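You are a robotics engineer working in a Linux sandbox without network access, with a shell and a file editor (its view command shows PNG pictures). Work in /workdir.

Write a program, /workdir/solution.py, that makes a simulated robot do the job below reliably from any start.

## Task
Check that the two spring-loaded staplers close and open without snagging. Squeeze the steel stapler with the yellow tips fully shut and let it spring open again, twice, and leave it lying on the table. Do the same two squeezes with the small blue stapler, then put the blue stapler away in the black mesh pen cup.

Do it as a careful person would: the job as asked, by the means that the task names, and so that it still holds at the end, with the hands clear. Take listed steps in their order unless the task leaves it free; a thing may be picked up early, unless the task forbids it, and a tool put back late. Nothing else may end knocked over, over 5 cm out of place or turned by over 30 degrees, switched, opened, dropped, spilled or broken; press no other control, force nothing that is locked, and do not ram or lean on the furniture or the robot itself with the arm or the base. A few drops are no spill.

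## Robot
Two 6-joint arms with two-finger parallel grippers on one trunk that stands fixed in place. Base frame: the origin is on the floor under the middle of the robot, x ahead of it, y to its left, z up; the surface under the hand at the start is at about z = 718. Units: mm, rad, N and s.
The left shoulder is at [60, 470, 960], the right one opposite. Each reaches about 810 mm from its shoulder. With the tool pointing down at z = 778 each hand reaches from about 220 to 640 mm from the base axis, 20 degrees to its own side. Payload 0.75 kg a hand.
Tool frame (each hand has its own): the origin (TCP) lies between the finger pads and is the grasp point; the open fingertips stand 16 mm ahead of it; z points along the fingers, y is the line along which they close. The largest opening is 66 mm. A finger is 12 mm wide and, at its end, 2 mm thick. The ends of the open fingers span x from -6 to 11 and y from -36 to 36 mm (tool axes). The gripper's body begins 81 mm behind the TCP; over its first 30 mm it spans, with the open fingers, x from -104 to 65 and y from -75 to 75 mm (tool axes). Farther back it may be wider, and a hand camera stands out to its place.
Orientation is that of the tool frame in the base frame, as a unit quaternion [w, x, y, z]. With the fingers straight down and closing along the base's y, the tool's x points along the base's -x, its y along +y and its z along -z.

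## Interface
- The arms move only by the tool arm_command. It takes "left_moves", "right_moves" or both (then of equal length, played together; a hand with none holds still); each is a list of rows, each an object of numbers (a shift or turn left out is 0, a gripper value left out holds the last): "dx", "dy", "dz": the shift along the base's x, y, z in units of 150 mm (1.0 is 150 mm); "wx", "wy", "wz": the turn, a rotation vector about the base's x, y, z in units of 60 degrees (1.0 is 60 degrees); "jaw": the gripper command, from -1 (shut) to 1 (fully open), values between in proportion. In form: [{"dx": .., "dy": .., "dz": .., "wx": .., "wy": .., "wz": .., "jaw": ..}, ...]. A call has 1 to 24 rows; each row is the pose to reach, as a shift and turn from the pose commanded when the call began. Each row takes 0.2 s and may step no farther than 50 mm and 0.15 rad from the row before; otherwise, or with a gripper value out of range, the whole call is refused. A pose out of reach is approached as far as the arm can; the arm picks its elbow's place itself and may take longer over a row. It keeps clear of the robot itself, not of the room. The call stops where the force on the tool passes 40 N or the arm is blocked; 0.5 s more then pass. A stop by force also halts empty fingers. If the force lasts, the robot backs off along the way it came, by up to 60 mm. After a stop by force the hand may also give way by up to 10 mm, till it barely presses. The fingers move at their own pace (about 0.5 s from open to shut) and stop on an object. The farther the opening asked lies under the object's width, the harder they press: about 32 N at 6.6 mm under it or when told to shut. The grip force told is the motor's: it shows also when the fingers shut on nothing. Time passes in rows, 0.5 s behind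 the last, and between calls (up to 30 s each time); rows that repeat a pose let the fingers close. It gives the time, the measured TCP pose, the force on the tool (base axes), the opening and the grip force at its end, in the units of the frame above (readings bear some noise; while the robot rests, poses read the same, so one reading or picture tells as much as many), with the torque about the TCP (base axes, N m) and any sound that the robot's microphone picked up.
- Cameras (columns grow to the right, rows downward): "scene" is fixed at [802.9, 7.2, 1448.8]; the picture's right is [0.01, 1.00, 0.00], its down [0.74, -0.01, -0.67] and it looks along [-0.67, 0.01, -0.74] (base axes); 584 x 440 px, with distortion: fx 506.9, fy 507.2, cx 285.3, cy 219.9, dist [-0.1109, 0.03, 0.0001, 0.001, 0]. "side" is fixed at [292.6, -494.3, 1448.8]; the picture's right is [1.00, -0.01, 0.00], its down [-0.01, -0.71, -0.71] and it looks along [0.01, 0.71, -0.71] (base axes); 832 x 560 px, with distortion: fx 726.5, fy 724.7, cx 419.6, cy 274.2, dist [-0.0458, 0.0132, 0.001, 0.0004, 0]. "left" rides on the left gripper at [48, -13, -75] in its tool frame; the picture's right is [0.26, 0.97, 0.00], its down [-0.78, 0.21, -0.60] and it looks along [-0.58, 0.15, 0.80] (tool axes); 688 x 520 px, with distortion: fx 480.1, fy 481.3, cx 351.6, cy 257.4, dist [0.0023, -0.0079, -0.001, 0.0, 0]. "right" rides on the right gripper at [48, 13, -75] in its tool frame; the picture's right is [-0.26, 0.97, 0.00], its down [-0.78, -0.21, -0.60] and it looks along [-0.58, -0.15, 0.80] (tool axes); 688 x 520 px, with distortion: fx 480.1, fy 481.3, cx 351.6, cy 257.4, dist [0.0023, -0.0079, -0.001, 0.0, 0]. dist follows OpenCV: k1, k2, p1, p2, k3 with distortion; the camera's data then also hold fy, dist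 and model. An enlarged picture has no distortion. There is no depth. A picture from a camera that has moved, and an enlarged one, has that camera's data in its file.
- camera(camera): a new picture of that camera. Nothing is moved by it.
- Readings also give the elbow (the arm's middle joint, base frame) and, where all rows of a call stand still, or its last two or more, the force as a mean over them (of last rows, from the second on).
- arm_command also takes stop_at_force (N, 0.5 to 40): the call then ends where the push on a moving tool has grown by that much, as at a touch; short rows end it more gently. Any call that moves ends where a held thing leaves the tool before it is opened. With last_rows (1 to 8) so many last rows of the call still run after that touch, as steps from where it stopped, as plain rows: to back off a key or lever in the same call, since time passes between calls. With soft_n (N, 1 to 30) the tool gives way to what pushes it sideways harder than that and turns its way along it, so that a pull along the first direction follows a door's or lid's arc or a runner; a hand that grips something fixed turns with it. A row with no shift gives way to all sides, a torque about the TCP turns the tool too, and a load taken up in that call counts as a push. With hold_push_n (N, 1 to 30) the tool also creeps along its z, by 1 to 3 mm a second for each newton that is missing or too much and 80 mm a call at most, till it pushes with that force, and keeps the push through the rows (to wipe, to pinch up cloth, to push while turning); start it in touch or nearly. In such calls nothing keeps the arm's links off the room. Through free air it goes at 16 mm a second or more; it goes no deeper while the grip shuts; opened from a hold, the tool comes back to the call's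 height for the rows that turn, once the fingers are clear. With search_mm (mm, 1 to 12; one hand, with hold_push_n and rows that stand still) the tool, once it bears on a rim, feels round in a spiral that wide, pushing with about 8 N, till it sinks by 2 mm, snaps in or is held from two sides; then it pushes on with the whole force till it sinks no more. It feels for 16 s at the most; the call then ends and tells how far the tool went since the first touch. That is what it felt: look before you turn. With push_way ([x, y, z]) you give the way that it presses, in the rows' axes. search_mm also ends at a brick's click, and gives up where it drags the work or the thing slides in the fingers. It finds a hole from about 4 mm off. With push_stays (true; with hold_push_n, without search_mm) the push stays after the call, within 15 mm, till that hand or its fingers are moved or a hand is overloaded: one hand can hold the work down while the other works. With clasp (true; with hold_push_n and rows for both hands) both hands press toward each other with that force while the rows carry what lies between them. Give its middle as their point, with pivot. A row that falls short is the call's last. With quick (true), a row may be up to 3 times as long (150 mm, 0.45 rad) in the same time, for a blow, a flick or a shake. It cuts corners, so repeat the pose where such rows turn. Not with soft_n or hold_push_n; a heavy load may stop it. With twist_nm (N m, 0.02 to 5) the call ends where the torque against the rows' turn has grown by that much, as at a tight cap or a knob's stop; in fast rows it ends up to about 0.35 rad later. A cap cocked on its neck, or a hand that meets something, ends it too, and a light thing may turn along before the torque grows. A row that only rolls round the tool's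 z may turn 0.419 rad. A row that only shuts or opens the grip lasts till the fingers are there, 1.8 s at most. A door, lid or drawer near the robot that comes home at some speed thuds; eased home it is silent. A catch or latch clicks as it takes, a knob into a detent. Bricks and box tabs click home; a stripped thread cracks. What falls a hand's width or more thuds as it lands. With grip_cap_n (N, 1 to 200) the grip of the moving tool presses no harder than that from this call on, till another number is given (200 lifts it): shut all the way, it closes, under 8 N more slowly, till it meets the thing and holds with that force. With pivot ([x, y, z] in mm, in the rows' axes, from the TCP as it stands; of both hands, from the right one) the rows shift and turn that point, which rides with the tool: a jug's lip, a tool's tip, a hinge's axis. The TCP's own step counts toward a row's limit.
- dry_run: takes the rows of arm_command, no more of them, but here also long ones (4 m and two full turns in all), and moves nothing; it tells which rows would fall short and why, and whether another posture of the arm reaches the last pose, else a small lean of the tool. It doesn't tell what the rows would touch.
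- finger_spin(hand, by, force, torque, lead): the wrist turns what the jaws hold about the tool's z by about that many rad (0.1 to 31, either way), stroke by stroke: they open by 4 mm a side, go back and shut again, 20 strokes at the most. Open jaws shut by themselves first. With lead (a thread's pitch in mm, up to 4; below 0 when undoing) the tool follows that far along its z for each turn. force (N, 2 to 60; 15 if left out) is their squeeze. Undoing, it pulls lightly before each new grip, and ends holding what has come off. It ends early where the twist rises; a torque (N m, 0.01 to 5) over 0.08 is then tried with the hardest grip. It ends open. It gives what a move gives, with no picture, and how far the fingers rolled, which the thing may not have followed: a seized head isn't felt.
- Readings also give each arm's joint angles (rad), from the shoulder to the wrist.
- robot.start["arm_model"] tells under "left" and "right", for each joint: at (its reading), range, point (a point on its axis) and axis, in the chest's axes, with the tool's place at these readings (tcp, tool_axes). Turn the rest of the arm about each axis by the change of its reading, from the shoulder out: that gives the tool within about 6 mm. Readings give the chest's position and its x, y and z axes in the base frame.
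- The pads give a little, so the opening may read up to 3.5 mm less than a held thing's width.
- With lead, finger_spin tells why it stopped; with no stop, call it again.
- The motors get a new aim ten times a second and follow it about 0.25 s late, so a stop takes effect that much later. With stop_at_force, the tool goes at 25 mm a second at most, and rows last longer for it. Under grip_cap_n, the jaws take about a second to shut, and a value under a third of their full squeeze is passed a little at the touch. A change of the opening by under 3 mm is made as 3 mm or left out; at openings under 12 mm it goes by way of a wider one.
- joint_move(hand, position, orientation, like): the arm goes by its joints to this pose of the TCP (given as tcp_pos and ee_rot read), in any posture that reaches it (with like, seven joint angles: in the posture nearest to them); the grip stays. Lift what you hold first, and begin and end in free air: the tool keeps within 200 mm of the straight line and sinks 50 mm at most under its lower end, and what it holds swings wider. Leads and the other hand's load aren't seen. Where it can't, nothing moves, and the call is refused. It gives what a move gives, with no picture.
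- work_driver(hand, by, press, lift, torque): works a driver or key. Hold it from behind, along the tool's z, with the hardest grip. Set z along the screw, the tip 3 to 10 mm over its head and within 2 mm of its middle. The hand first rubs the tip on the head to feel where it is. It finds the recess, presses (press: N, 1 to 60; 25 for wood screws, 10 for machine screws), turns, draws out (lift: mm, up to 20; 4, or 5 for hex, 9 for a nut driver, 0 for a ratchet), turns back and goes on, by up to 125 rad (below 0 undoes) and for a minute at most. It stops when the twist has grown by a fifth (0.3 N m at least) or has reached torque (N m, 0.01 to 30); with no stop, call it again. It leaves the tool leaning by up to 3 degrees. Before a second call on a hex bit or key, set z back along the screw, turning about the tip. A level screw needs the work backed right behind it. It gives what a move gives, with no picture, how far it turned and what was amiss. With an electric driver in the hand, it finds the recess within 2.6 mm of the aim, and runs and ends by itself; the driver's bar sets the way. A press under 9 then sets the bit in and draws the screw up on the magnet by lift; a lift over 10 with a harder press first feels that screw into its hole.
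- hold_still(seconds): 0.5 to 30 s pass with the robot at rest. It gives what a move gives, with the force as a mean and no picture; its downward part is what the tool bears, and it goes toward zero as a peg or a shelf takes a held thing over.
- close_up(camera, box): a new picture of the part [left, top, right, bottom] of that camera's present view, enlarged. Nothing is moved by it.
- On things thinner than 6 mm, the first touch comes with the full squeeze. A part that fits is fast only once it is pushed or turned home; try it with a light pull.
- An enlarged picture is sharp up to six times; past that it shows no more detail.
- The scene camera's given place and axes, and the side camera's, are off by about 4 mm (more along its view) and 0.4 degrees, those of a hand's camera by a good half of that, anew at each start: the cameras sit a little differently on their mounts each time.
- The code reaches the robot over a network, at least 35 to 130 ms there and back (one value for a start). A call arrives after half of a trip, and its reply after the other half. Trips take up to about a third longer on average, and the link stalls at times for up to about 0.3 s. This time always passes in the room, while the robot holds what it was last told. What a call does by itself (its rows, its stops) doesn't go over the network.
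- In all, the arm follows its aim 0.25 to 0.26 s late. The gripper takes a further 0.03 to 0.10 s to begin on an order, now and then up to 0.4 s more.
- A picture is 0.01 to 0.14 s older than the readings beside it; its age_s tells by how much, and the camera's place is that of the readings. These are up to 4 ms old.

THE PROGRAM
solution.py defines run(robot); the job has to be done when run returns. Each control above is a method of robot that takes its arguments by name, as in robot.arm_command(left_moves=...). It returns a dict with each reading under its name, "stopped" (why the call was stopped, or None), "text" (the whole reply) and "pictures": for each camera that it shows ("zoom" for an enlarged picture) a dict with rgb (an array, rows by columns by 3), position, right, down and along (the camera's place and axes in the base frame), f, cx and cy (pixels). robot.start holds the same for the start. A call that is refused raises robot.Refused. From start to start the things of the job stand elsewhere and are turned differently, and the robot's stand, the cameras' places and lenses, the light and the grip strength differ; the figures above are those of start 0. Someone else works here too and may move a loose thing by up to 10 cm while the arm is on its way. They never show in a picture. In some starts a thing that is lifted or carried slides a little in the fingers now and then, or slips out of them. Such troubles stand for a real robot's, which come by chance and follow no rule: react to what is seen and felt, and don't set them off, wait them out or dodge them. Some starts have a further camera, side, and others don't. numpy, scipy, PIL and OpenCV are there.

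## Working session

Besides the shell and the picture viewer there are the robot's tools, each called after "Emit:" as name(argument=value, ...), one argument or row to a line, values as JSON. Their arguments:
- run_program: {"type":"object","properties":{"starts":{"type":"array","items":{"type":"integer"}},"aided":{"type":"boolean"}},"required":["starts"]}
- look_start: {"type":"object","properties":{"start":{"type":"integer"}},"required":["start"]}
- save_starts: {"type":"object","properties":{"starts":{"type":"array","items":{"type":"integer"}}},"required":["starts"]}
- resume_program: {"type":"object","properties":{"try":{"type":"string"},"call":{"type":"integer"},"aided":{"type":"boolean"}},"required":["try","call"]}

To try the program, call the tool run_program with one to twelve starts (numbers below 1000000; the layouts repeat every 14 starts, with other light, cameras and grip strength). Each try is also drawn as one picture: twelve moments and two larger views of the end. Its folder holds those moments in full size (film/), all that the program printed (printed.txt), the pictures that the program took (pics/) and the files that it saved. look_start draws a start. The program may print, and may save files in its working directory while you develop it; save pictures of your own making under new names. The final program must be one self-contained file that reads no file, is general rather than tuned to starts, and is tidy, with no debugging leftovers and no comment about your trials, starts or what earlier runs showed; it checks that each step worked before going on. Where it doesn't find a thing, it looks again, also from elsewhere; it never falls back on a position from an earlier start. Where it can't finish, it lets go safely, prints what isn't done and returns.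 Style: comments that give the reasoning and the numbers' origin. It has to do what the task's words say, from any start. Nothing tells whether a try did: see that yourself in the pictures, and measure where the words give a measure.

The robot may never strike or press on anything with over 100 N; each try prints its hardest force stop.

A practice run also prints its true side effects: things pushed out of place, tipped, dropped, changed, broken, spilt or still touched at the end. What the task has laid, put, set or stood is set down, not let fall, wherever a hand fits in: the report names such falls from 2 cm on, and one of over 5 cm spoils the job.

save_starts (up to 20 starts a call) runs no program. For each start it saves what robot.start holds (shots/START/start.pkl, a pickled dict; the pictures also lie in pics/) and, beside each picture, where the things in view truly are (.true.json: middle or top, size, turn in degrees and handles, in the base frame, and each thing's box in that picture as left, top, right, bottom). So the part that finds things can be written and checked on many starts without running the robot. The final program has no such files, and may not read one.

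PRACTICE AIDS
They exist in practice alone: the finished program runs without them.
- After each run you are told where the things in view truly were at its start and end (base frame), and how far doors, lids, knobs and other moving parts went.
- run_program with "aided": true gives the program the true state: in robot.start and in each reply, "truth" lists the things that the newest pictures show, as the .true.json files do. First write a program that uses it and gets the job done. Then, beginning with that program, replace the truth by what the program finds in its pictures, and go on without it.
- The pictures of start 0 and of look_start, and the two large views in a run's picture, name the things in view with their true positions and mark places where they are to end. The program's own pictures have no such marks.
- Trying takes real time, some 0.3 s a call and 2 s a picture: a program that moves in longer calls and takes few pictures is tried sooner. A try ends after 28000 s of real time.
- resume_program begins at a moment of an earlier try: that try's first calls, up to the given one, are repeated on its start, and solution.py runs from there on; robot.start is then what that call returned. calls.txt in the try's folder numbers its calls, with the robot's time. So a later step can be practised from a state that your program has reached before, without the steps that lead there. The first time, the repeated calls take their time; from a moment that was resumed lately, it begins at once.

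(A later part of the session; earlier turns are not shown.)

```bash
cd /workdir && ls && ls src dev && wc -l src/*.py && cat dev/build.sh && cat src/10_head.py src/20_arm.py
```

```text
dev
pics
runs
shots
solution.py
src
start0
dev:
basic.py
brief.py
build.sh
dbg.py
droptest.py
ed.py
load.py
m1.png
m2.png
mont.py
pstat.py
show.sh
stall.py
t3.py
truth.py

src:
10_head.py
20_arm.py
30_view.py
40_stapler.py
45_cup.py
50_room.py
60_plan.py
70_job.py
   73 src/10_head.py
  259 src/20_arm.py
  239 src/30_view.py
  204 src/40_stapler.py
   70 src/45_cup.py
   81 src/50_room.py
  200 src/60_plan.py
  386 src/70_job.py
 1512 total
cd /workdir; cat src/*.py dev/dbg.py > solution.py; python3 -c "import solution"
"""Work two staplers twice each, then put the blue one in the mesh pen cup."""
import collections
import contextlib
import functools
import itertools

import cv2
import numpy as np
from scipy import ndimage
from scipy.optimize import least_squares
from scipy.spatial.transform import Rotation

UP = np.array([0.0, 0.0, 1.0])


class Trouble(Exception):
    """A step did not work; the text says what was seen or felt."""


class Stopped(Trouble):
    """An arm did not finish its move."""


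def unit(v):
    return np.asarray(v, float) / np.linalg.norm(v)


def turn(vector):
    return cv2.Rodrigues(np.asarray(vector, float))[0]


def turn_vector(matrix):
    return cv2.Rodrigues(matrix)[0].ravel()


def about_x(angle):
    return turn([angle, 0, 0])


def about_y(angle):
    return turn([0, angle, 0])


def about_z(angle):
    return turn([0, 0, angle])


def pointing_down(heading):
    """Tool axes with the fingers straight down and tool x along the heading."""
    return about_z(heading) @ np.diag([1.0, -1.0, -1.0])


def soften(misfit):
    """Residuals whose squares grow only logarithmically, to tame outliers."""
    return np.sign(misfit) * np.sqrt(2 * np.log1p(0.5 * misfit * misfit))


def fit(misfit, first, step=1e-5, **options):
    """Least squares from a first guess whose numbers are doubtful by about 1.

    The last call of misfit is at the optimum, so it may keep that as its state.
    """
    def shifted(change):  # solving for the change makes the first step 1 long
        return misfit(first + change)

    def slopes(change):
        here = shifted(change)
        return np.transpose([(shifted(change + d) - here) / step
                             for d in step * np.eye(len(first))])

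    return shifted(least_squares(shifted, np.zeros(len(first)), slopes, **options).x)


# --------------------------------------------------------------------------
# The arms
# --------------------------------------------------------------------------

# Link lengths and joint ranges, from the robot's arm model. The six angles
# used here all turn the right-handed way and are zero with the arm upright.
UPPER_ARM = np.array([59.5, 0.0, 300.0])
FOREARM = 300.0
WRIST_TO_TCP = 199.8
JOINT_LOW = np.array([-3.05, -1.81, 0.03, -3.05, -1.83, -3.05])
JOINT_HIGH = np.array([3.05, 1.22, 3.10, 3.05, 2.19, 3.05])
# Servo stiffness (N mm / rad), fitting the joints' give under a measured push.
STIFFNESS = np.array([43e3, 265e3, 227e3, 10e3, 37e3, 10e3])
# How far the aim of a joint has to lie from where it is to stop (rad), when
# its angle falls and when it rises: friction plus sag. These measured means
# are only the first guess; every free move corrects them.
LEAD = np.array([[-0.003, -0.042, -0.015, -0.004, -0.003, -0.004],
                 [0.003, -0.003, -0.001, 0.004, 0.003, 0.004]])
FULL_OPENING = 66.0
NO_LOAD = np.zeros((0, 3))
TIP = np.array([2.5, 0.0, 16.0])  # middle of the fingertips, in tool axes


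def chain(q):
    """From the shoulder: TCP, tool axes, and each joint's point and axis."""
    waist = about_z(q[0])
    upper = waist @ about_y(q[1])
    fore = upper @ about_y(q[2]) @ about_z(q[3])
    tool = fore @ about_y(q[4]) @ about_z(q[5])
    elbow = upper @ UPPER_ARM
    wrist = elbow + FOREARM * fore[:, 2]
    points = np.array([np.zeros(3)] * 2 + [elbow] + [wrist] * 3)
    axes = np.array([UP, waist[:, 1], waist[:, 1], fore[:, 2], fore[:, 1], tool[:, 2]])
    return wrist + WRIST_TO_TCP * tool[:, 2], tool, points, axes


def unchain(pos, rot):
    """Joint angles for a pose given from the shoulder; elbow up, wrist down."""
    wrist = pos - WRIST_TO_TCP * rot[:, 2]
    a, b, c = np.linalg.norm(UPPER_ARM), FOREARM, np.linalg.norm(wrist)
    slope = np.arccos(wrist[2] / c)
    upper = slope - np.arccos(min(1, (a * a + c * c - b * b) / (2 * a * c)))
    upper -= np.arctan2(UPPER_ARM[0], UPPER_ARM[2])
    fore = slope + np.arccos(min(1, (b * b + c * c - a * a) / (2 * b * c)))
    waist = np.arctan2(wrist[1], wrist[0])
    m = (about_z(waist) @ about_y(fore)).T @ rot
    return np.array([waist, upper, fore - upper, np.arctan2(m[1, 2], m[0, 2]),
                     np.arccos(np.clip(m[2, 2], -1, 1)), np.arctan2(m[2, 1], -m[2, 0])])


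class Arm:
    """One arm. Poses are true ones, in the frame of the table's map.

    The motors read each joint a little wrong. The arm learns these offsets,
    and how its camera sits, from every picture that was matched to the map.
    It is steered joint by joint, so that friction can be allowed for.
    """

    # Doubts of what is learnt: joint offsets (rad; the wrist carries most of
    # the stated 2 to 6 degrees), the map's shift, turn and scale against the
    # shoulder, and the stated shift and turn of the camera on its mount.
    DOUBTS = np.r_[[0.02] * 3, [0.05] * 3, [6.0] * 3, [0.006] * 3, 0.01,
                   [2.5] * 3, [0.004] * 3]

    def __init__(self, robot, name):
        self.robot, self.name = robot, name
        self.side = 1 if name == "left" else -1
        self.shoulder = np.add(robot.start["chest position"],
                               robot.start["arm_model"][name]["point"][1])
        self.errors = np.zeros(len(self.DOUBTS))
        self.sightings = []
        self.read(robot.start)
        self.aim = None  # the commanded pose, once it is known exactly
        self.opening = FULL_OPENING
        self.load = NO_LOAD  # points of what the hand holds, in tool axes
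        self.lead = LEAD.copy()
        self.rising = np.zeros(6, int)

    def read(self, reply):
        name = self.name
        w, x, y, z = reply[name + "_ee_rot"]
        self.told = (np.array(reply[name + "_tcp_pos"], float),
                     Rotation.from_quat([x, y, z, w]).as_matrix())
        self.joints = unchain(self.told[0] - self.shoulder, self.told[1])
        self.pos, self.rot = self.pose(self.joints)
        self.force = np.array(reply[name + "_ft_force"])
        self.width = reply[name + "_gripper_width"]
        self.heard_thud = "thud" in reply.get("text", "")

    @property
    def tip(self):
        return self.pos + self.rot @ TIP

    def pose(self, joints):
        """The true TCP pose at these joint readings."""
        e = self.errors
        pos, rot, _, _ = chain(joints + e[:6])
        frame = turn(e[9:12])
        return self.shoulder + e[6:9] + (1 + e[12]) * frame @ pos, frame @ rot

    def solve(self, pos, rot):
        """The joint readings at which the TCP truly has this pose."""
        e = self.errors
        back = turn(-e[9:12])
        return unchain(back @ (pos - self.shoulder - e[6:9]) / (1 + e[12]),
                       back @ rot) - e[:6]

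    def camera_pose(self, view):
        pos, rot = self.pose(view.joints)
        return (pos + rot @ (view.mount[0] + self.errors[13:16]),
                rot @ turn(self.errors[16:]) @ view.mount[1])

    def learn(self, views):
        """Refit the arm's errors with further registered views of its camera."""
        self.sightings += views
        # The first views differ most in posture, the last are the nearest.
        del self.sightings[6:-10]

        def misfit(x):
            self.errors = x * self.DOUBTS
            parts = [x]
            for view in self.sightings:
                pos, rot = self.camera_pose(view)
                # This model leaves about 0.5 mm and 2 mrad unexplained.
                parts += [soften((pos - view.pos) / 0.5),
                          soften(turn_vector(rot @ view.rot.T) / 0.002)]
            return np.concatenate(parts)

        fit(misfit, self.errors / self.DOUBTS, ftol=1e-4)
        self.pos, self.rot = self.pose(self.joints)

    def stretch(self, pos, rot):
        """Shoulder to wrist; the arm is straight at 606 mm."""
        wrist = pos - WRIST_TO_TCP * rot[:, 2] - self.shoulder - self.errors[6:9]
        return np.linalg.norm(wrist) / (1 + self.errors[12])

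    def reaches(self, pos, rot, stretch=592.0):
        """Whether a pose keeps off the joints' ends and the singular postures
        (straight elbow, straight wrist), with room for the friction lead."""
        if self.stretch(pos, rot) > stretch:
            return False
        q = self.solve(pos, rot)
        return bool(np.all(q > JOINT_LOW + 0.08) and np.all(q < JOINT_HIGH - 0.08)
                    and q[4] > 0.25)

    def levers(self):
        """How the fingertips move as each joint turns (mm / rad)."""
        pos, rot, points, axes = chain(self.joints + self.errors[:6])
        return np.cross(axes, pos + rot @ TIP - points)

    def yielding(self, force):
        """How far the joints' aims must lead for the fingertips to exert a force."""
        return self.levers() @ force / STIFFNESS

    def compliance(self):
        """How far the fingertips give way to a force (mm / N, a matrix)."""
        return self.levers().T / STIFFNESS @ self.levers()

    def fix_aim(self):
        """Rows count from the commanded pose, which no reading tells, neither at
        the start nor after a stop. A short joint move upward makes it known."""
        self.aim = self.told  # right to a centimetre, should the move fail
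        pos, rot = self.told[0] + 15 * UP, self.told[1]
        x, y, z, w = Rotation.from_matrix(rot).as_quat().tolist()
        # The robot counts the left arm's rolls the other way and has an idle third joint.
        like = np.insert(self.joints * [-self.side, 1, 1, -self.side, 1, -self.side], 2, 0)
        with contextlib.suppress(self.robot.Refused):
            reply = self.robot.joint_move(hand=self.name, position=pos.tolist(),
                                          orientation=[w, x, y, z], like=like.tolist())
            self.read(reply)
            dbg_reply(self, reply)  #DBG
            self.aim = self.told if reply["stopped"] else (pos, rot)

    def send(self, postures, rest=2):
        """Play aims for the joints as rows; the last is repeated, to settle."""
        if self.aim is None:
            self.fix_aim()
        poses, (pos, rot) = [], self.aim
        for q in postures:
            next_pos, next_rot, _, _ = chain(q)
            shift, swing = self.shoulder + next_pos - pos, turn_vector(next_rot @ rot.T)
            # Split what is longer than a row may be (50 mm, 0.15 rad).
            n = 1 + int(max(np.linalg.norm(shift) / 48, np.linalg.norm(swing) / 0.145))
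            poses += [(pos + shift * k / n, turn(swing * k / n) @ rot)
                      for k in range(1, n + 1)]
            pos, rot = poses[-1]
        poses += [(pos, rot)] * rest
        # 20 rows turn by under half a turn, so rotation vectors never wrap.
        for first in range(0, len(poses), 20):
            part, rows = poses[first:first + 20], []
            for pos, rot in part:
                values = np.r_[(pos - self.aim[0]) / 150,
                               turn_vector(rot @ self.aim[1].T) / np.radians(60),
                               np.clip(2 * self.opening / FULL_OPENING - 1, -1, 1)]
                rows.append(dict(zip(("dx", "dy", "dz", "wx", "wy", "wz", "jaw"),
                                     values.tolist())))
            reply = self.robot.arm_command(**{self.name + "_moves": rows})
            self.read(reply)
            self.reply = reply  #DBG
            dbg_reply(self, reply)  #DBG
            if reply["stopped"] or "as far as the arm can" in reply["text"]:
                self.aim = None
                raise Stopped(reply["stopped"] or f"the {self.name} arm fell short")
            self.aim = part[-1]

    def follow(self, path):
        """Run through postures in free air, each aim led by its joint's friction."""
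        aims, last, index = [], self.joints.copy(), np.arange(6)
        moved = np.zeros(6, bool)
        for q in path:
            # Under 2 mrad a change is the rounding of the readings.
            going = np.abs(q - last) > 0.002
            self.rising[going] = (q > last)[going]
            last[going] = q[going]
            moved |= going
            aims.append(q + self.lead[self.rising, index])
        self.send(aims)
        dbg_follow(self, path, aims, moved)  #DBG
        which = self.rising[moved], index[moved]
        # Bounded, so that an unnoticed touch is not learnt as friction.
        self.lead[which] = np.clip((aims[-1] - self.joints)[moved],
                                   LEAD[which] - 0.03, LEAD[which] + 0.03)

    def bear(self, path, rising):
        """Run through postures in touch, where friction can't be learnt."""
        self.rising = np.array(rising, int)
        self.send(path + self.lead[self.rising, np.arange(6)], rest=0)

    def line_path(self, start, pos, rot, step=25.0):
        """Postures along a straight line of the TCP, step mm or 0.1 rad apart."""
        first_pos, first_rot = self.pose(start)
        shift, swing = pos - first_pos, turn_vector(rot @ first_rot.T)
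        n = 1 + int(max(np.linalg.norm(shift) / step, np.linalg.norm(swing) / 0.1))
        return [self.solve(first_pos + shift * k / n, turn(swing * k / n) @ first_rot)
                for k in range(1, n + 1)]

    def swing_path(self, start, pos, rot):
        """Postures with all joints turning evenly, which keeps them in range."""
        goal = self.solve(pos, rot)
        n = 1 + int(max(np.linalg.norm(goal - start) / 0.12,
                        np.linalg.norm(pos - self.pose(start)[0]) / 35))
        return list(np.linspace(start, goal, n + 1)[1:])

    def line(self, pos, rot, step=25.0):
        self.follow(self.line_path(self.joints, pos, rot, step))

    def exactly(self, pos, rot, step=12.0):
        """Go there slowly, and make up for what friction left over 1.2 mm."""
        for _ in range(3):
            self.line(pos, rot, step)
            if np.linalg.norm(pos + rot @ TIP - self.tip) < 1.2:
                break

    def set_jaws(self, opening):
        """Four rows and the pause behind them cover the jaws' lag and travel."""
        self.opening = opening
        self.send([], rest=4)
```

```bash
cd /workdir && cat src/60_plan.py
```

```text
# --------------------------------------------------------------------------
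# Choosing poses
# --------------------------------------------------------------------------

CRUISE = 145.0  # hand over the table on the way: 20 mm over the beam, 40 over the cup
CARRY = 126.0  # a load goes lower, in case it slips: 20 mm over the tallest cup
GRASP_OPENING = 42.0  # 10 mm of play on either side of the blue stapler
RELEASE_PLAY = 9.0  # the pads' stated give of 3.5 mm, and some mm a side
TIP_CORNERS = np.concatenate([finger_corners(FINGER[:1], 0, side) for side in (-1, 1)])

# A pose of one arm; of several, the one with the least cost is taken.
Plan = collections.namedtuple("Plan", "cost arm pos rot")


def cheapest(plans, what):
    if not plans:
        raise Trouble(f"no arm has the reach and the room to {what}")
    return min(plans, key=lambda plan: plan.cost)


def leaning(arm, point, lean, aside=0.0):
    """The turn that tips a hand at this point outward, away from its shoulder."""
    outward = about_z(aside) @ unit((point - arm.shoulder) * [1, 1, 0])
    return turn(lean * np.cross(outward, UP))


def crowding(gap):
    """Cost of a gap to the nearest thing: none from 20 mm on, steep below the
    5 mm by which the hand may stray."""
    return 0.08 * max(20 - gap, 0) ** 2 + 10 * max(5 - gap, 0)


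def straining(arm, places, rot):
    """Cost of a stretched arm at the worst of these places. Its friction shows
    as a false force, which from about 585 mm on can set off the 40 N stop."""
    stretch = max(arm.stretch(pos, rot) for pos in places)
    return 0.003 * max(stretch - 515, 0) ** 2 + 0.1 * max(stretch - 570, 0) ** 2


def lowest_tip(rot):
    """The point of the shut fingertips that meets a level face, in tool axes.
    Corners within about 1 mm of the lowest share the load, as the pads give."""
    share = np.exp(-TIP_CORNERS @ rot[2])
    return share @ TIP_CORNERS / share.sum()


def lowest(pos, rot, load):
    """The height of the lowest point of a hand and its load."""
    return pos[2] + (np.vstack([TIP, BODY, load]) @ rot[2]).min()


def raised(pos, rot, floor, load=NO_LOAD):
    """The TCP's place straight above, at the height for travelling."""
    height = floor + (CARRY if len(load) else CRUISE)
    return pos + UP * max(height - lowest(pos, rot, load), 0)


def plan_look(arm, point, floor, near):
    """A pose at travelling height whose camera sees the point from above and
    past the fingers, as near as may be to the joint angles given."""
    sight = unit([-0.34, 0, 0.94])  # from the camera, just clear of the fingertips
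    plans = []
    for heading, lean in itertools.product(np.arange(12) * np.pi / 6, (0, 0.2, 0.4, 0.6)):
        rot = leaning(arm, point, lean) @ pointing_down(heading)
        slant = -(rot @ sight)[2]
        if slant > 0.75:
            pos = point - rot @ [48, 0, -75]  # the camera's stated place
            pos = pos - rot @ sight * (raised(pos, rot, floor) - pos)[2] / slant
            if arm.reaches(pos, rot) and pos[0] > BEAM[0] + 45:
                cost = (np.linalg.norm(arm.solve(pos, rot) - near) + 10 * (1 - slant)
                        + 0.1 * straining(arm, [pos], rot))
                plans.append(Plan(cost, arm, pos, rot))
    return cheapest(plans, "take a close look")


def plan_press(arms, room, stapler):
    """The pose with shut fingers on the cap of the shut stapler."""
    spot, plans = stapler.spot(0), []
    for arm, lean, aside, twist in itertools.product(
            arms, np.radians([-22, -15, -8, 0, 6, 12, 18, 26, 34, 42]),
            np.radians([0, -45, 45, 90]), np.arange(16) * np.pi / 8):
        rot = leaning(arm, spot, lean, aside) @ pointing_down(stapler.yaw + twist)
        pos = spot - rot @ lowest_tip(rot)
        # A lean out of the arm's plane loads the forearm's roll, which is very soft.
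        askew = abs(lean * np.sin(aside))
        places = pos, raised(pos, rot, room.floor)
        if askew < 0.3 and all(arm.reaches(place, rot) for place in places):
            gap = min(room.clearance(pos - back * rot[:, 2], rot, 0.0, [stapler])
                      for back in (0, 20))
            # The fingers' edge across the cap keeps the stapler from rolling
            # over, and the camera then sees the gape from the side.
            cost = (crowding(gap) + straining(arm, places, rot) + 80 * lean ** 2
                    + 200 * askew ** 2 + 8 * np.cos(twist) ** 2)
            if gap > 0:
                plans.append(Plan(cost, arm, pos, rot))
    return cheapest(plans, f"press the {stapler.name}")


def depth_in_cup(points, cup):
    """Where the TCP goes to bring these points, given from it, deepest into
    the cup: 6 mm clear of the rim's wire, which is 4 mm thick, and the bottom."""
    radius = cup.scale * cup.RIM - 8
    points = points[np.argsort(points[:, 2])]
    level = np.ascontiguousarray(points[:, :2], np.float32)
    fits = 1
    fails = np.searchsorted(points[:, 2], points[0, 2] + cup.scale * cup.HEIGHT - 10)
    while fails - fits > 1:
        count = (fits + fails) // 2
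        if cv2.minEnclosingCircle(level[:count])[1] < radius:
            fits = count
        else:
            fails = count
    # What doesn't fit in has to stay 3 mm over the rim.
    return cup.rim - [*cv2.minEnclosingCircle(level[:fits])[0], points[fits - 1, 2] - 3]


def plan_release(arm, room, stapler, cup, held):
    """The pose that holds the stapler lowest in the cup. held: its points in
    tool axes. The cost is mainly how far its middle has left to sink, in mm."""
    plans = []
    opening = round(21 * stapler.scale + RELEASE_PLAY - 2)
    inside = np.concatenate([held, finger_edges(opening)])
    # Turned so that the stapler hangs on the low side of the leaning hand.
    outward = cup.rim - arm.shoulder
    heading = np.arctan2(outward[1], outward[0]) + (np.pi if held[:, 0].mean() > 0 else 0)
    for lean, aside, twist in itertools.product(
            np.radians([0, 10, 20, 28, 36, 44, 52, 60]), (0, -0.4, 0.4, -0.8, 0.8),
            (0, -0.45, 0.45)):
        rot = leaning(arm, cup.rim, lean, aside) @ pointing_down(heading + aside + twist)
        pos = depth_in_cup(inside @ rot.T, cup)
        places = pos, raised(pos, rot, room.floor, held)
        if all(arm.reaches(place, rot) for place in places):
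            gap = room.clearance(pos, rot, opening, [stapler, cup])
            gap = min(gap, cup.distance(pos + BODY @ rot.T).min())
            heights = pos[2] + held @ rot[2] - room.floor
            # A drop is bad, and one that nears the stated 5 cm is worse.
            cost = ((heights.mean() + heights.min()) / 2 + 3 * max(heights.min() - 44, 0)
                    + crowding(gap) + straining(arm, places, rot)
                    + 2 * abs(aside) + 5 * abs(twist))
            if gap > 0:
                plans.append(Plan(cost, arm, pos, rot))
    return cheapest(plans, "reach into the cup")


@functools.lru_cache(maxsize=None)
def finger_edges(opening):
    """Points about 2 mm apart along the fingers' outer edges."""
    corners = np.array([finger_corners(FINGER, opening, side)[1::2] for side in (-1, 1)])
    return np.linspace(corners[:, :-2], corners[:, 2:], 12).reshape(-1, 3)


def grips(stapler):
    """Where to hold the stapler by an end, so that the rest of it hangs into
    the cup: the point, the line along which the jaws close, and a cost."""
    along, across, upright = stapler.rot.T
    # The hinge's cheeks are broad and rigid, and 21 mm across either way.
    cheeks = stapler.point([stapler.parts[0, 0] + 12, 0, 11])
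    # The cap's sides are low, so they are second choice.
    cap = stapler.point([stapler.parts[-1, 1] - 13, 0, 17], SPRUNG)
    found = [(cheeks, across, 0), (cap, across, 15)]
    if along[2] < 0.4:  # else the gaping ends would stand in the fingers' way
        found.append((cheeks, upright, 5))
    # The jaws have to close about level, and 6 mm over the table at least.
    return [(point, line, cost) for point, line, cost in found
            if abs(line[2]) < 0.72 and point[2] > stapler.points[..., 2].min() + 6]


def backed_off(pos, rot):
    """Where a grasp begins: with the fingertips clear of the stapler."""
    return pos - 35 * rot[:, 2] + 10 * UP


def plan_grasp(arms, room, stapler, cup):
    """The grasp, by either arm and at any slant, that ends deepest in the cup."""
    plans = []
    for arm, (point, line, cost), slant, flip in itertools.product(
            arms, grips(stapler), np.radians(np.arange(-40, 41, 10)), (1, -1)):
        level = unit(np.cross(UP, flip * line))
        square = np.transpose([level, flip * line, np.cross(level, flip * line)])
        # Leaning sideways gains reach, but the jaws then roll the stapler.
        for roll in (0, -0.15, 0.15, -0.3, 0.3):
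            rot = square @ about_x(roll) @ about_y(slant)
            pos = point - rot @ TIP
            start = backed_off(pos, rot)
            held = (stapler.points.reshape(-1, 3) - pos) @ rot
            places = pos, start, raised(pos, rot, room.floor, held)
            if not all(arm.reaches(place, rot) for place in places):
                continue
            gap = min(room.clearance(p, rot, GRASP_OPENING, [stapler]) for p in (pos, start))
            if gap > 0:
                with contextlib.suppress(Trouble):
                    plans.append(Plan(cost + crowding(gap) + straining(arm, places, rot)
                                      + 300 * roll ** 2
                                      + plan_release(arm, room, stapler, cup, held).cost,
                                      arm, pos, rot))
                if gap > 12:
                    break
    return cheapest(plans, f"take the {stapler.name} to the cup")
```

```bash
cd /workdir && cat src/70_job.py
```

```text
# --------------------------------------------------------------------------
# The job
# --------------------------------------------------------------------------

# Places, headings and leans from which the left hand's camera looks over the
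# table; the right hand mirrors them. The differing headings bring out the
# joints' errors. The last is where an idle hand waits, out of the other's way.
SURVEY = [([340, 130, 1000], 90, 0.15), ([470, 190, 990], 30, 0.1),
          ([460, 150, 990], 175, 0.05), ([480, 310, 1000], 80, 0.2),
          ([330, 330, 1000], 120, -0.25)]


def survey_pose(arm, index):
    place, heading, lean = SURVEY[index]
    return (np.multiply(place, [1.0, arm.side, 1]),
            pointing_down(arm.side * np.radians(heading)) @ about_y(lean))


def is_shut(gaps, steps):
    """Whether the fingers have stood still on the shut cap for so many steps.
    Their height is known to about 3 mm; each mm beyond asks for a step more."""
    steps += int(max(gaps[-1] - 3, 0))
    # At the stop the pads still give 0.15 mm a step, and readings are rounded.
    return bool(gaps[-1] < 8 and steps < len(gaps)
                and gaps[-1 - steps] - gaps[-1] < 0.15 * (steps + 1))


class Job:
    TRIES = 5  # of each step, with a new look round between two of them

    def __init__(self, robot):
        self.robot = robot
        self.arms = [Arm(robot, "left"), Arm(robot, "right")]
        self.table = Table()
        self.fixed = {}  # each fixed camera's first view, which holds its fitted pose
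        self.steel = Stapler("steel stapler", STEEL_PARTS, 2, self.table)
        self.blue = Stapler("blue stapler", BLUE_PARTS, 0, self.table)
        self.cup = Cup(self.table)
        self.room = None  # None while the things' places are in doubt
        self.taken_at = None  # the pose in which the blue stapler was picked up

    # Looking

    def fixed_views(self):
        views = []
        for name in ("scene", "side"):
            if name in self.robot.start["pictures"]:
                view = View(self.robot.camera(camera=name)["pictures"][name])
                first = self.fixed.setdefault(name, view)
                view.pos, view.rot = first.pos, first.rot
                views.append(view)
        return views

    def hand_view(self, arm):
        """A picture from the hand. Low or slanting ones show too little of the
        table to fix a pose; they keep the one the arm has learnt to expect."""
        view = View(self.robot.camera(camera=arm.name)["pictures"][arm.name], arm)
        p0 = view.pos  #DBG
        overlooks = arm.tip[2] > self.table.z + CRUISE - 20 and view.rot[2, 2] < -0.45
        if overlooks and self.table.maps and self.table.register(view):
            arm.learn([view])
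        dbg_view(view, arm.name, dbg_truth()); view.moved = view.pos - p0  #DBG
        return view

    def look_round(self):
        """Views of the whole table from all cameras; the first make its map."""
        for arm in self.arms:
            self.park(arm)
        taken = {arm: [] for arm in self.arms}
        for arm, index in itertools.product(self.arms, range(len(SURVEY))):
            self.travel(arm, *survey_pose(arm, index))
            taken[arm].append(self.hand_view(arm))
        views = sum(taken.values(), self.fixed_views())
        if not self.table.maps:
            linked = self.table.adjust(views)
            for arm in self.arms:
                arm.learn([view for view in taken[arm] if view in linked])
            dbg('linked', len(linked), len(views), round(self.table.z, 1))  #DBG
            # Three postures are the least that pin down an arm's errors.
            if min(len(arm.sightings) for arm in self.arms) < 3:
                raise Trouble("the hands' pictures don't match the table's map")
            views = linked
        for view in views: dbg_view(view, 'survey')  #DBG
        return views

    def take_stock(self):
        """Look round and find all things anew. Returns the views."""
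        views = self.look_round()
        things = [stapler for stapler in (self.steel, self.blue) if stapler.find(views)]
        if self.cup.find(views):
            things.append(self.cup)
        dbg_stock(self, things)  #DBG
        self.room = Room(views, self.table.z, things)
        return views

    def need(self, stapler):
        """The stapler's place must be known, and the cup's, to keep clear of it."""
        if self.room is None:
            self.take_stock()
        for thing in (stapler, self.cup):
            if thing not in self.room.things:
                raise Trouble(f"the {thing.name} was not found")

    def recheck(self, stapler, view, earlier=None):
        """Refit the stapler to a close view; it must be about where it was."""
        place, yaw = stapler.middle, stapler.yaw
        patches = [stapler.patch(view, place)]
        stapler.settle(patches, stapler.PLACE, keep_yaw=True)
        overlap = stapler.settle(patches, stapler.SHAPE, keep_yaw=True)
        dbg('recheck', round(float(overlap), 2), stapler.middle - place, np.degrees([stapler.yaw - yaw, stapler.gape]), getattr(view, 'dbg', ''), view.moved)  #DBG
        # The plans leave room for 8 mm and 0.25 rad.
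        if (overlap < stapler.MATCH or np.linalg.norm(stapler.middle - place) > 8
                or abs(stapler.yaw - yaw) > 0.25):
            raise Trouble(f"the {stapler.name} is not where it was seen before")
        if earlier:
            patches.append(stapler.patch(earlier, place))
            stapler.settle(patches, stapler.SHAPE, keep_yaw=True)

    def look_closely(self, stapler, plan):
        """Go over the stapler, near a planned pose, and see that it is there."""
        arm = plan.arm
        for other in self.arms:
            if other is not arm:
                self.park(other)
        look = plan_look(arm, stapler.middle, self.table.z, arm.solve(plan.pos, plan.rot))
        arm.opening = FULL_OPENING
        self.travel(arm, look.pos, look.rot)
        view = self.hand_view(arm)
        self.recheck(stapler, view)
        return view

    # Moving

    def travel(self, arm, pos, rot):
        """Swing to a pose, raising the way where it would dip under its ends."""
        least = min(lowest(arm.pos, arm.rot, arm.load), lowest(pos, rot, arm.load))
        path = []
        for posture in arm.swing_path(arm.joints, pos, rot):
            pos, rot = arm.pose(posture)
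            path.append(arm.solve(pos + UP * max(least - lowest(pos, rot, arm.load), 0), rot))
        arm.follow(path)

    def rise(self, arm):
        pos = raised(arm.pos, arm.rot, self.table.z, arm.load)
        if pos[2] > arm.pos[2] + 5:
            arm.line(pos, arm.rot)

    def park(self, arm):
        pos, rot = survey_pose(arm, -1)
        if np.linalg.norm(arm.pos - pos) > 40:
            self.rise(arm)
            arm.opening = FULL_OPENING
            self.travel(arm, pos, rot)

    # Squeezing

    def squeeze(self, stapler):
        """Squeeze the stapler shut against the table and let it open, twice."""
        self.need(stapler)
        self.check_open(stapler)
        plan = plan_press(self.arms, self.room, stapler)
        arm, rot = plan.arm, plan.rot
        dbg_plan(self, 'press', plan, 0.0, [stapler])  #DBG
        back = -20 * rot[:, 2]  # from here the camera sees the cap past the fingers

        def on_cap():
            return stapler.spot(SPRUNG) - rot @ lowest_tip(rot)

        view = self.look_closely(stapler, plan)
        arm.opening = 0.0
        self.travel(arm, raised(on_cap() + back, rot, self.table.z), rot)
        arm.exactly(on_cap() + back, rot)
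        self.recheck(stapler, self.hand_view(arm), view)
        while stapler.squeezes < 2:
            arm.exactly(on_cap() + 7 * UP, rot)
            self.press(arm, stapler, rot)
            arm.line(on_cap() + back, rot, step=8)
            self.recheck(stapler, self.hand_view(arm))
            self.check_open(stapler)
        print(f"The {stapler.name} shut and sprang open twice without snagging.")
        self.rise(arm)

    def check_open(self, stapler):
        if stapler.gape < SPRUNG / 2:  # a view tells the gape to about a third
            raise Trouble(f"the {stapler.name} does not look sprung open")

    def press(self, arm, stapler, rot):
        """From just over the cap, press it down to its stop and ease it up again.

        The arm is about as soft as the stapler's spring. So the aim sinks in
        steps worth 2.5 N, of which the cap follows a part until it is shut,
        and then none. The joints' give under the growing push is allowed for,
        or the fingers would wander and drag the stapler.
        """
        touch = lowest_tip(rot)
        top, shut = stapler.spot(SPRUNG), stapler.spot(0)
        give = arm.compliance()
        step = np.clip(2.5 * give[2, 2], 2, 5)
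        opened, closed = (arm.solve(point - rot @ touch, rot) for point in (top, shut))
        # With the elbow's friction set for folding, it offsets the shoulder's
        # in the force reading; the other way they add up to a false 30 N.
        down = np.r_[(closed > opened)[:2], True, (closed > opened)[3:]]
        gaps = [(arm.pos + arm.rot @ touch - shut)[2]]  # over the shut cap, step by step
        way, trim, sank, thud, home = [], np.zeros(3), step, False, False
        # 32 steps would be 80 N; a cap can't be 6 mm lower than it was seen.
        while not home and arm.force[2] < 38 and len(way) < 32 and gaps[-1] > -6:
            gap = gaps[-1] - np.clip(sank, 0, step)
            push = max(gap - gaps[0] + step * len(gaps), 0) / give[2, 2]
            aim = shut + (top - shut) * np.clip(gap / (top - shut)[2], 0, 1)
            aim[2] = shut[2] + gap
            way.append(arm.solve(aim - rot @ touch, rot)
                       + arm.yielding(np.linalg.solve(give, trim) - push * UP))
            try:
                arm.bear(way[-1:], down)
            except Stopped:
                # The robot backs off by itself; the squeeze may have been full.
                stapler.squeezes += thud or arm.heard_thud or is_shut(gaps, 1)
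                dbg_pressed(stapler, thud or arm.heard_thud or is_shut(gaps, 1))  #DBG
                raise
            reached = arm.pos + arm.rot @ touch
            gaps.append(reached[2] - shut[2])
            sank = gaps[-2] - gaps[-1]
            # Lean against drift beyond the 1 mm that the hand is placed to.
            drift = (reached - aim) * [1, 1, 0]
            trim = np.clip(trim - 0.6 * (drift - np.clip(drift, -1, 1)), -12, 12)
            dbg_press(stapler, arm, push, gaps, trim, drift @ stapler.rot)  #DBG
            # Friction can hold the arm for two steps, but not for three. Fewer
            # will do once the stapler was heard to shut, or near the 40 N stop.
            thud = thud or arm.heard_thud
            home = is_shut(gaps, max(3 - thud - np.digitize(arm.force[2], (31, 35)), 1))
            home = home and not DBG_HARD  #DBG
        stapler.squeezes += home
        dbg_pressed(stapler, home)  #DBG
        # Back at the step that aims at the shut cap, only the spring holds
        # the fingers higher than that.
        pause = int(np.clip(gaps[0] / step, 1, len(way))) - 1
        arm.bear(way[pause:][::-1], opened > closed)
        lifted = (arm.pos + arm.rot @ touch - shut)[2]
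        dbg('lifted', round(lifted, 1), round(gaps[pause + 1], 1), round(gaps[0] - step * (pause + 1), 1))  #DBG
        arm.bear(way[pause::-1], opened > closed)
        if not home:
            raise Trouble(f"the fingers ended {gaps[-1]:+.0f} mm from the height "
                          f"of the shut {stapler.name}")
        if lifted < gaps[pause + 1] / 2:
            raise Trouble(f"the {stapler.name} snagged as it opened")

    # Putting away

    def put_away(self, stapler):
        """Put the stapler in the cup, and see that it lies there."""
        if self.room is None and self.in_cup(stapler):
            return
        self.need(stapler)
        arm = self.pick(stapler)
        self.lower_into_cup(arm, stapler)
        self.let_go(arm)
        if not self.in_cup(stapler):
            raise Trouble(f"the {stapler.name} is not seen in the cup")

    def in_cup(self, stapler):
        """Look round: do several views put the stapler inside the standing cup?"""
        place, count = stapler.sighted(self.take_stock(), (15, 35, 60, 100))
        dbg('in cup?', place - self.cup.rim, count)  #DBG
        return (self.cup in self.room.things and count >= 2 and place[2] < self.cup.rim[2] - 20
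                and np.linalg.norm((place - self.cup.rim)[:2]) < self.cup.scale * self.cup.RIM)

    def pick(self, stapler):
        """Lift the stapler by one end; returns the arm that has it."""
        plan = plan_grasp(self.arms, self.room, stapler, self.cup)
        arm, rot = plan.arm, plan.rot
        dbg_plan(self, 'grasp', plan, GRASP_OPENING, [stapler])  #DBG
        grip = (plan.pos + rot @ TIP - stapler.origin) @ stapler.rot

        def target():
            return stapler.origin + stapler.rot @ grip - rot @ TIP

        view = self.look_closely(stapler, plan)
        arm.opening = GRASP_OPENING
        self.travel(arm, raised(backed_off(target(), rot), rot, self.table.z), rot)
        arm.exactly(backed_off(target(), rot), rot)
        self.recheck(stapler, self.hand_view(arm), view)
        # The stop on the way shows the friction for this direction.
        arm.exactly(target() - 10 * rot[:, 2], rot, step=6)
        arm.line(target(), rot, step=4)
        dbg('at grasp', grip, (arm.tip - target() - rot @ TIP) @ stapler.rot); dbg_held(self, arm)  #DBG
        self.taken_at = arm.pos, arm.rot
        arm.load = (stapler.points.reshape(-1, 3) - arm.pos) @ arm.rot
        arm.load[:, 1] -= arm.load[:, 1].mean()  # the jaws centre it
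        stapler.handled = True
        arm.set_jaws(0.0)
        dbg_held(self, arm)  #DBG
        self.check_hold(arm)
        arm.line(arm.pos + 25 * UP, rot, step=8)
        self.hand_view(arm); dbg_held(self, arm)  #DBG
        self.check_hold(arm)
        self.rise(arm)
        return arm

    def holds(self, arm):
        # The stapler is 21 mm across, and the pads give by up to 3.5 mm.
        return arm.opening == 0 and -6 < arm.width - 21 * self.blue.scale < 4

    def check_hold(self, arm):
        if not self.holds(arm):
            raise Trouble(f"the jaws are {arm.width:.0f} mm apart, not the stapler's width")

    def lower_into_cup(self, arm, stapler):
        for _ in range(3):
            plan = plan_release(arm, self.room, stapler, self.cup, arm.load)
            dbg_plan(self, 'release', plan, 28.0, [self.blue, self.cup])  #DBG
            self.travel(arm, raised(plan.pos, plan.rot, self.table.z, arm.load), plan.rot)
            # A last look from 12 mm over the rim, before anything can touch it.
            depth = self.cup.rim[2] + 12 - lowest(plan.pos, plan.rot, arm.load)
            arm.exactly(plan.pos + depth * UP, plan.rot)
            dbg_held(self, arm)  #DBG
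            if not self.cup_has_moved():
                break
            self.rise(arm)
        else:
            raise Trouble("the cup does not stay in one place")
        self.check_hold(arm)
        arm.exactly(plan.pos + 12 * UP, plan.rot, step=8)
        arm.line(plan.pos, plan.rot, step=4)
        dbg('at release', arm.pos - plan.pos, arm.width); dbg_held(self, arm)  #DBG
        if self.cup_has_moved():
            raise Trouble("the cup is no longer under the hand")

    def cup_has_moved(self):
        rim = self.cup.rim
        found = self.cup.find(self.fixed_views() + [self.hand_view(arm) for arm in self.arms])
        dbg('cup', found, self.cup.dbg, self.cup.rim - rim)  #DBG
        return np.linalg.norm(self.cup.rim - rim) > 4

    def let_go(self, arm):
        """Open only as far as the cup has room for, and draw the fingers out."""
        arm.set_jaws(arm.width + RELEASE_PLAY)
        arm.load = NO_LOAD
        self.hand_view(arm); dbg_held(self, arm)  #DBG
        arm.line(arm.pos + 40 * UP, arm.rot, step=8)
        self.hand_view(arm); dbg_held(self, arm)  #DBG

    # The whole

    def recover(self):
        """Set down what is held where it was taken, and bring the hands clear."""
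        self.room = None
        for arm in self.arms:
            if len(arm.load) and arm.width > 5:
                pos, rot = self.taken_at
                if np.linalg.norm((arm.pos - pos)[:2]) > 15:
                    self.rise(arm)
                    self.travel(arm, raised(pos, rot, self.table.z, arm.load), rot)
                arm.exactly(pos + 10 * UP, rot)
                arm.line(pos, rot, step=4)
                self.let_go(arm)
            arm.load = NO_LOAD
            self.park(arm)

    def attempt(self, step, stapler):
        troubles = (Trouble, self.robot.Refused)
        for _ in range(self.TRIES):
            try:
                step(stapler)
                return True
            except troubles as trouble:
                print(f"Trouble: {trouble}.")
                dbg('TROUBLE', trouble)  #DBG
            for _ in range(self.TRIES):
                with contextlib.suppress(*troubles):
                    self.recover()
                    break
        return False

    def run(self):
        steps = [("squeezing the steel stapler twice", self.squeeze, self.steel),
                 ("squeezing the blue stapler twice", self.squeeze, self.blue),
                 ("putting the blue stapler in the pen cup", self.put_away, self.blue)]
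        while steps and self.attempt(*steps[0][1:]):
            print(f"Done: {steps.pop(0)[0]}.")
        for what, _, _ in steps:
            print(f"Not done: {what}.")


def run(robot):
    robot = dbg_wrap(robot)  #DBG
    Job(robot).run()
```

```bash
cd /workdir && sh dev/build.sh && grep -c droptest solution.py; cat dev/dbg.py; cat dev/pstat.py; cat dev/stall.py; cat dev/show.sh; cat dev/brief.py
```

```text
0


import pickle
np.set_printoptions(precision=1,suppress=True,linewidth=200)
DBG_HARD=False;LOG=[];TRUTH={};CLOCK=[0];TEXT=[]
def dbg(*a): TEXT.append(f'{CLOCK[0]:4.0f} '+' '.join(map(str,a)))
def dbg_wrap(robot):
    LOG.clear();TRUTH.clear();TEXT.clear()
    def note(r):
        for t in r.get('truth') or []: TRUTH[t['name']]=t
        CLOCK[0]=r.get('clock',CLOCK[0]);return r
    note(robot.start)
    class W:
        def __getattr__(s,n):
            f=getattr(robot,n)
            return (lambda **k:note(f(**k))) if n in('arm_command','camera','close_up','joint_move','hold_still') else f
    return W()
def dbg_truth(): return dict(TRUTH)
def dbg_name(st): return 'small '*('blue' in st.name)+st.name
def dbg_reply(arm,reply):
    odd=[l for l in reply['text'].split('\n') if not l.startswith(('left_','right_','chest','clock','left joints','right joints','stops so far'))]
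    if odd: dbg('   !!',arm.name,odd,arm.force,round(arm.stretch(arm.pos,arm.rot)),arm.tip,arm.width)
def dbg_save(): pickle.dump(LOG,open('log.pkl','wb'));open('log.txt','w').write('\n'.join(TEXT)+'\n')
def dbg_view(v,tag,extra=None):
    d={k:x for k,x in v.__dict__.items() if k not in('shade','rgb','clear') and not k.startswith('_')}
    d['rgb']=cv2.imencode('.jpg',v.rgb,[1,97,cv2.IMWRITE_JPEG_SAMPLING_FACTOR,cv2.IMWRITE_JPEG_SAMPLING_FACTOR_444])[1];d['clear']=cv2.imencode('.png',np.uint8(v.clear))[1];d['clock']=CLOCK[0]
    LOG.append((tag,d,extra))
def dbg_stock(job,things):
    LOG.append(('z',None,job.table.z))
    for st in (job.steel,job.blue):
        if hasattr(st,'dbg'): dbg(st.name,st in things,st.origin,np.degrees([st.yaw,st.gape]),round(st.scale,3),st.lie,st.dbg)
    dbg('cup',job.cup.dbg,job.cup.rim,job.cup.scale)
def dbg_plan(job,what,p,opening,ignore):
    dbg('PLAN',what,p.arm.name,f'cost {p.cost:.0f} tilt {np.degrees(np.arccos(min(1,-p.rot[2,2]))):.0f} D {p.arm.stretch(p.pos,p.rot):.0f} gap {job.room.clearance(p.pos,p.rot,opening,ignore):.0f}',p.arm.solve(p.pos,p.rot)[3:])
PR=[]
def dbg_press(st,arm,push,h,trim,off):
    shut=np.zeros(3)
    PR.append((push,h[-1]-shut[2],off,arm.force,TRUTH.get(dbg_name(st)+' arm',{}).get('now',-1),TRUTH.get(dbg_name(st),{}).get('tilt',-1),'thud' in arm.reply['text']))
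    dbg(f'   push {push:4.1f} h {h[-1]-shut[2]:5.1f} sank {h[-2]-h[-1]:4.1f}',off[:2],trim[:2],arm.force,TRUTH.get(dbg_name(st)+' arm',{}).get('now',''),TRUTH.get(dbg_name(st),{}).get('tilt',''),TRUTH.get(dbg_name(st),{}).get('centre','')[:2])
def dbg_held(job,arm):
    if TRUTH:
        t=TRUTH['small blue stapler arm'];dbg('held',(t['pivot']-arm.pos)@arm.rot,(t['handles'][0]-arm.pos)@arm.rot,t['now'],arm.width,arm.tip,'cup',TRUTH['black mesh pen cup']['centre'][:2],TRUTH['black mesh pen cup']['tilt'])
def dbg_pressed(st,ok):
    dbg('PRESSED',st.name[:5],bool(ok),f'n {len(PR)} push {PR[-1][0]:.0f} Fz {PR[-1][3][2]:.0f} Fmax {max(np.linalg.norm(p[3]) for p in PR):.0f} h {PR[-1][1]:.1f}',-np.diff([p[1] for p in PR])[-5:],'off',np.abs([p[2][:2] for p in PR]).max(0),'thud' if any(p[6] for p in PR) else '-',*([f'ang {max(p[4] for p in PR)} tilt {max(p[5] for p in PR)}'] if TRUTH else []));PR.clear()
_run=run
def run(robot):
    try: _run(robot)
    finally: dbg_save()
def dbg_follow(arm,path,aims,moved):
    p,r=arm.pose(path[-1]);dbg('   follow',arm.name[0],len(path),round(arm.stretch(p,r)),arm.tip-p-r@TIP,''.join('-+'[k] if m else '.' for k,m in zip(arm.rising,moved)),np.round(1000*(aims[-1]-arm.joints)).astype(int))
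import sys,re,numpy as np
for d in sys.argv[1:]:
    T=open(d+'/log.txt').read();o=[]
    for l in T.split('\n'):
        if 'PRESSED' in l:
            m=re.search(r'(True|False) n (\d+) push (\d+) Fz (\d+) Fmax (\d+) h (\S+).*off \[(.*?)\] (\S+)( ang (\S+) tilt (\d+))?',l)
            o.append(f"{'' if m[1]=='True' else 'FAIL '}F{m[5]} h{m[6]} o{max(map(float,m[7].split())):.0f}{'' if m[8]=='thud' else '-'}"+(f"{'' if m[10]=='13.0' else ' ANG'+m[10]} t{m[11]}" if m[9] else ''))
    print(d[5:].ljust(14),' | '.join(o))
import sys,re,numpy as np
np.set_printoptions(precision=1,suppress=True,linewidth=200)
P=[]
for d in sys.argv[1:]:
    cur=[]
    for l in open(d+'/log.txt'):
        if '   push ' in l:
            m=re.search(r'push +(\S+) h +(\S+) sank +(\S+) (.*)\] (\S+) (\d+) \[',l);F=np.array(m[4].split('[')[-1].split(),float)
            cur.append([float(m[1]),float(m[2]),float(m[3]),F[2],np.hypot(*F[:2]),float(m[5])])
        elif 'PRESSED' in l: P.append((d,np.array(cur)));cur=[]
for n in (1,2,3):
    mv=[];sh=[]
    for d,A in P:
        for i in range(n,len(A)):
            if A[i,5]<12.5 and A[i,1]<5: mv.append((A[i-n,1]-A[i,1],A[i,5]))
            if A[i-n,5]>=13: sh.append(A[i-n,1]-A[i,1])
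    mv.sort();print(n,'moving',len(mv),np.array(mv[:8]).T,'shut',len(sh),np.sort(sh)[::-1][:8])
print('Fz at shut',np.sort([A[np.argmax(A[:,5]>=13),3] for d,A in P]))
print('lateral',np.percentile(np.concatenate([A[-6:,4] for d,A in P]),[50,75,90,97,100]))
for d in "$@"; do echo "== $d"; grep -v '   follow \|   push \|heard: thud.\] ' $d/log.txt | cut -c1-170; done
import sys,re
for d in sys.argv[1:]:
    L=open(d+'/log.txt').read().split('\n');print('==',d[5:])
    rc=[float(l.split()[2]) for l in L if ' recheck ' in l]
    for l in L:
        if 'PRESSED' in l: l=re.sub(r'\s+',' ',l.replace('PRESSED','P'));print(l) if ('False' in l or 'ang 13.0' not in l and 'ang' in l or int(re.search(r'Fmax (\d+)',l)[1])>36 or abs(float(re.search(r' h (\S+)',l)[1]))>2.5 or re.search(r'tilt ([4-9]|\d\d)',l) or 'thud' not in l) else 0
        elif 'TROUBLE' in l or ('!!' in l and "['heard: thud']" not in l): print(l[:230])
    print('   presses',sum('PRESSED' in l for l in L),'min overlap',min(rc,default=0),'cup',[l.split()[3] for l in L if ' cup True' in l or ' cup False' in l],*[re.sub(r'\s+',' ',l[9:]) for l in L if 'PLAN grasp' in l or 'PLAN release' in l])
    H=[re.sub(r'\s+',' ',l[10:]) for l in L if ' held ' in l]
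    if len(H)>1: print('   ',H[1],'->',H[-1])
```

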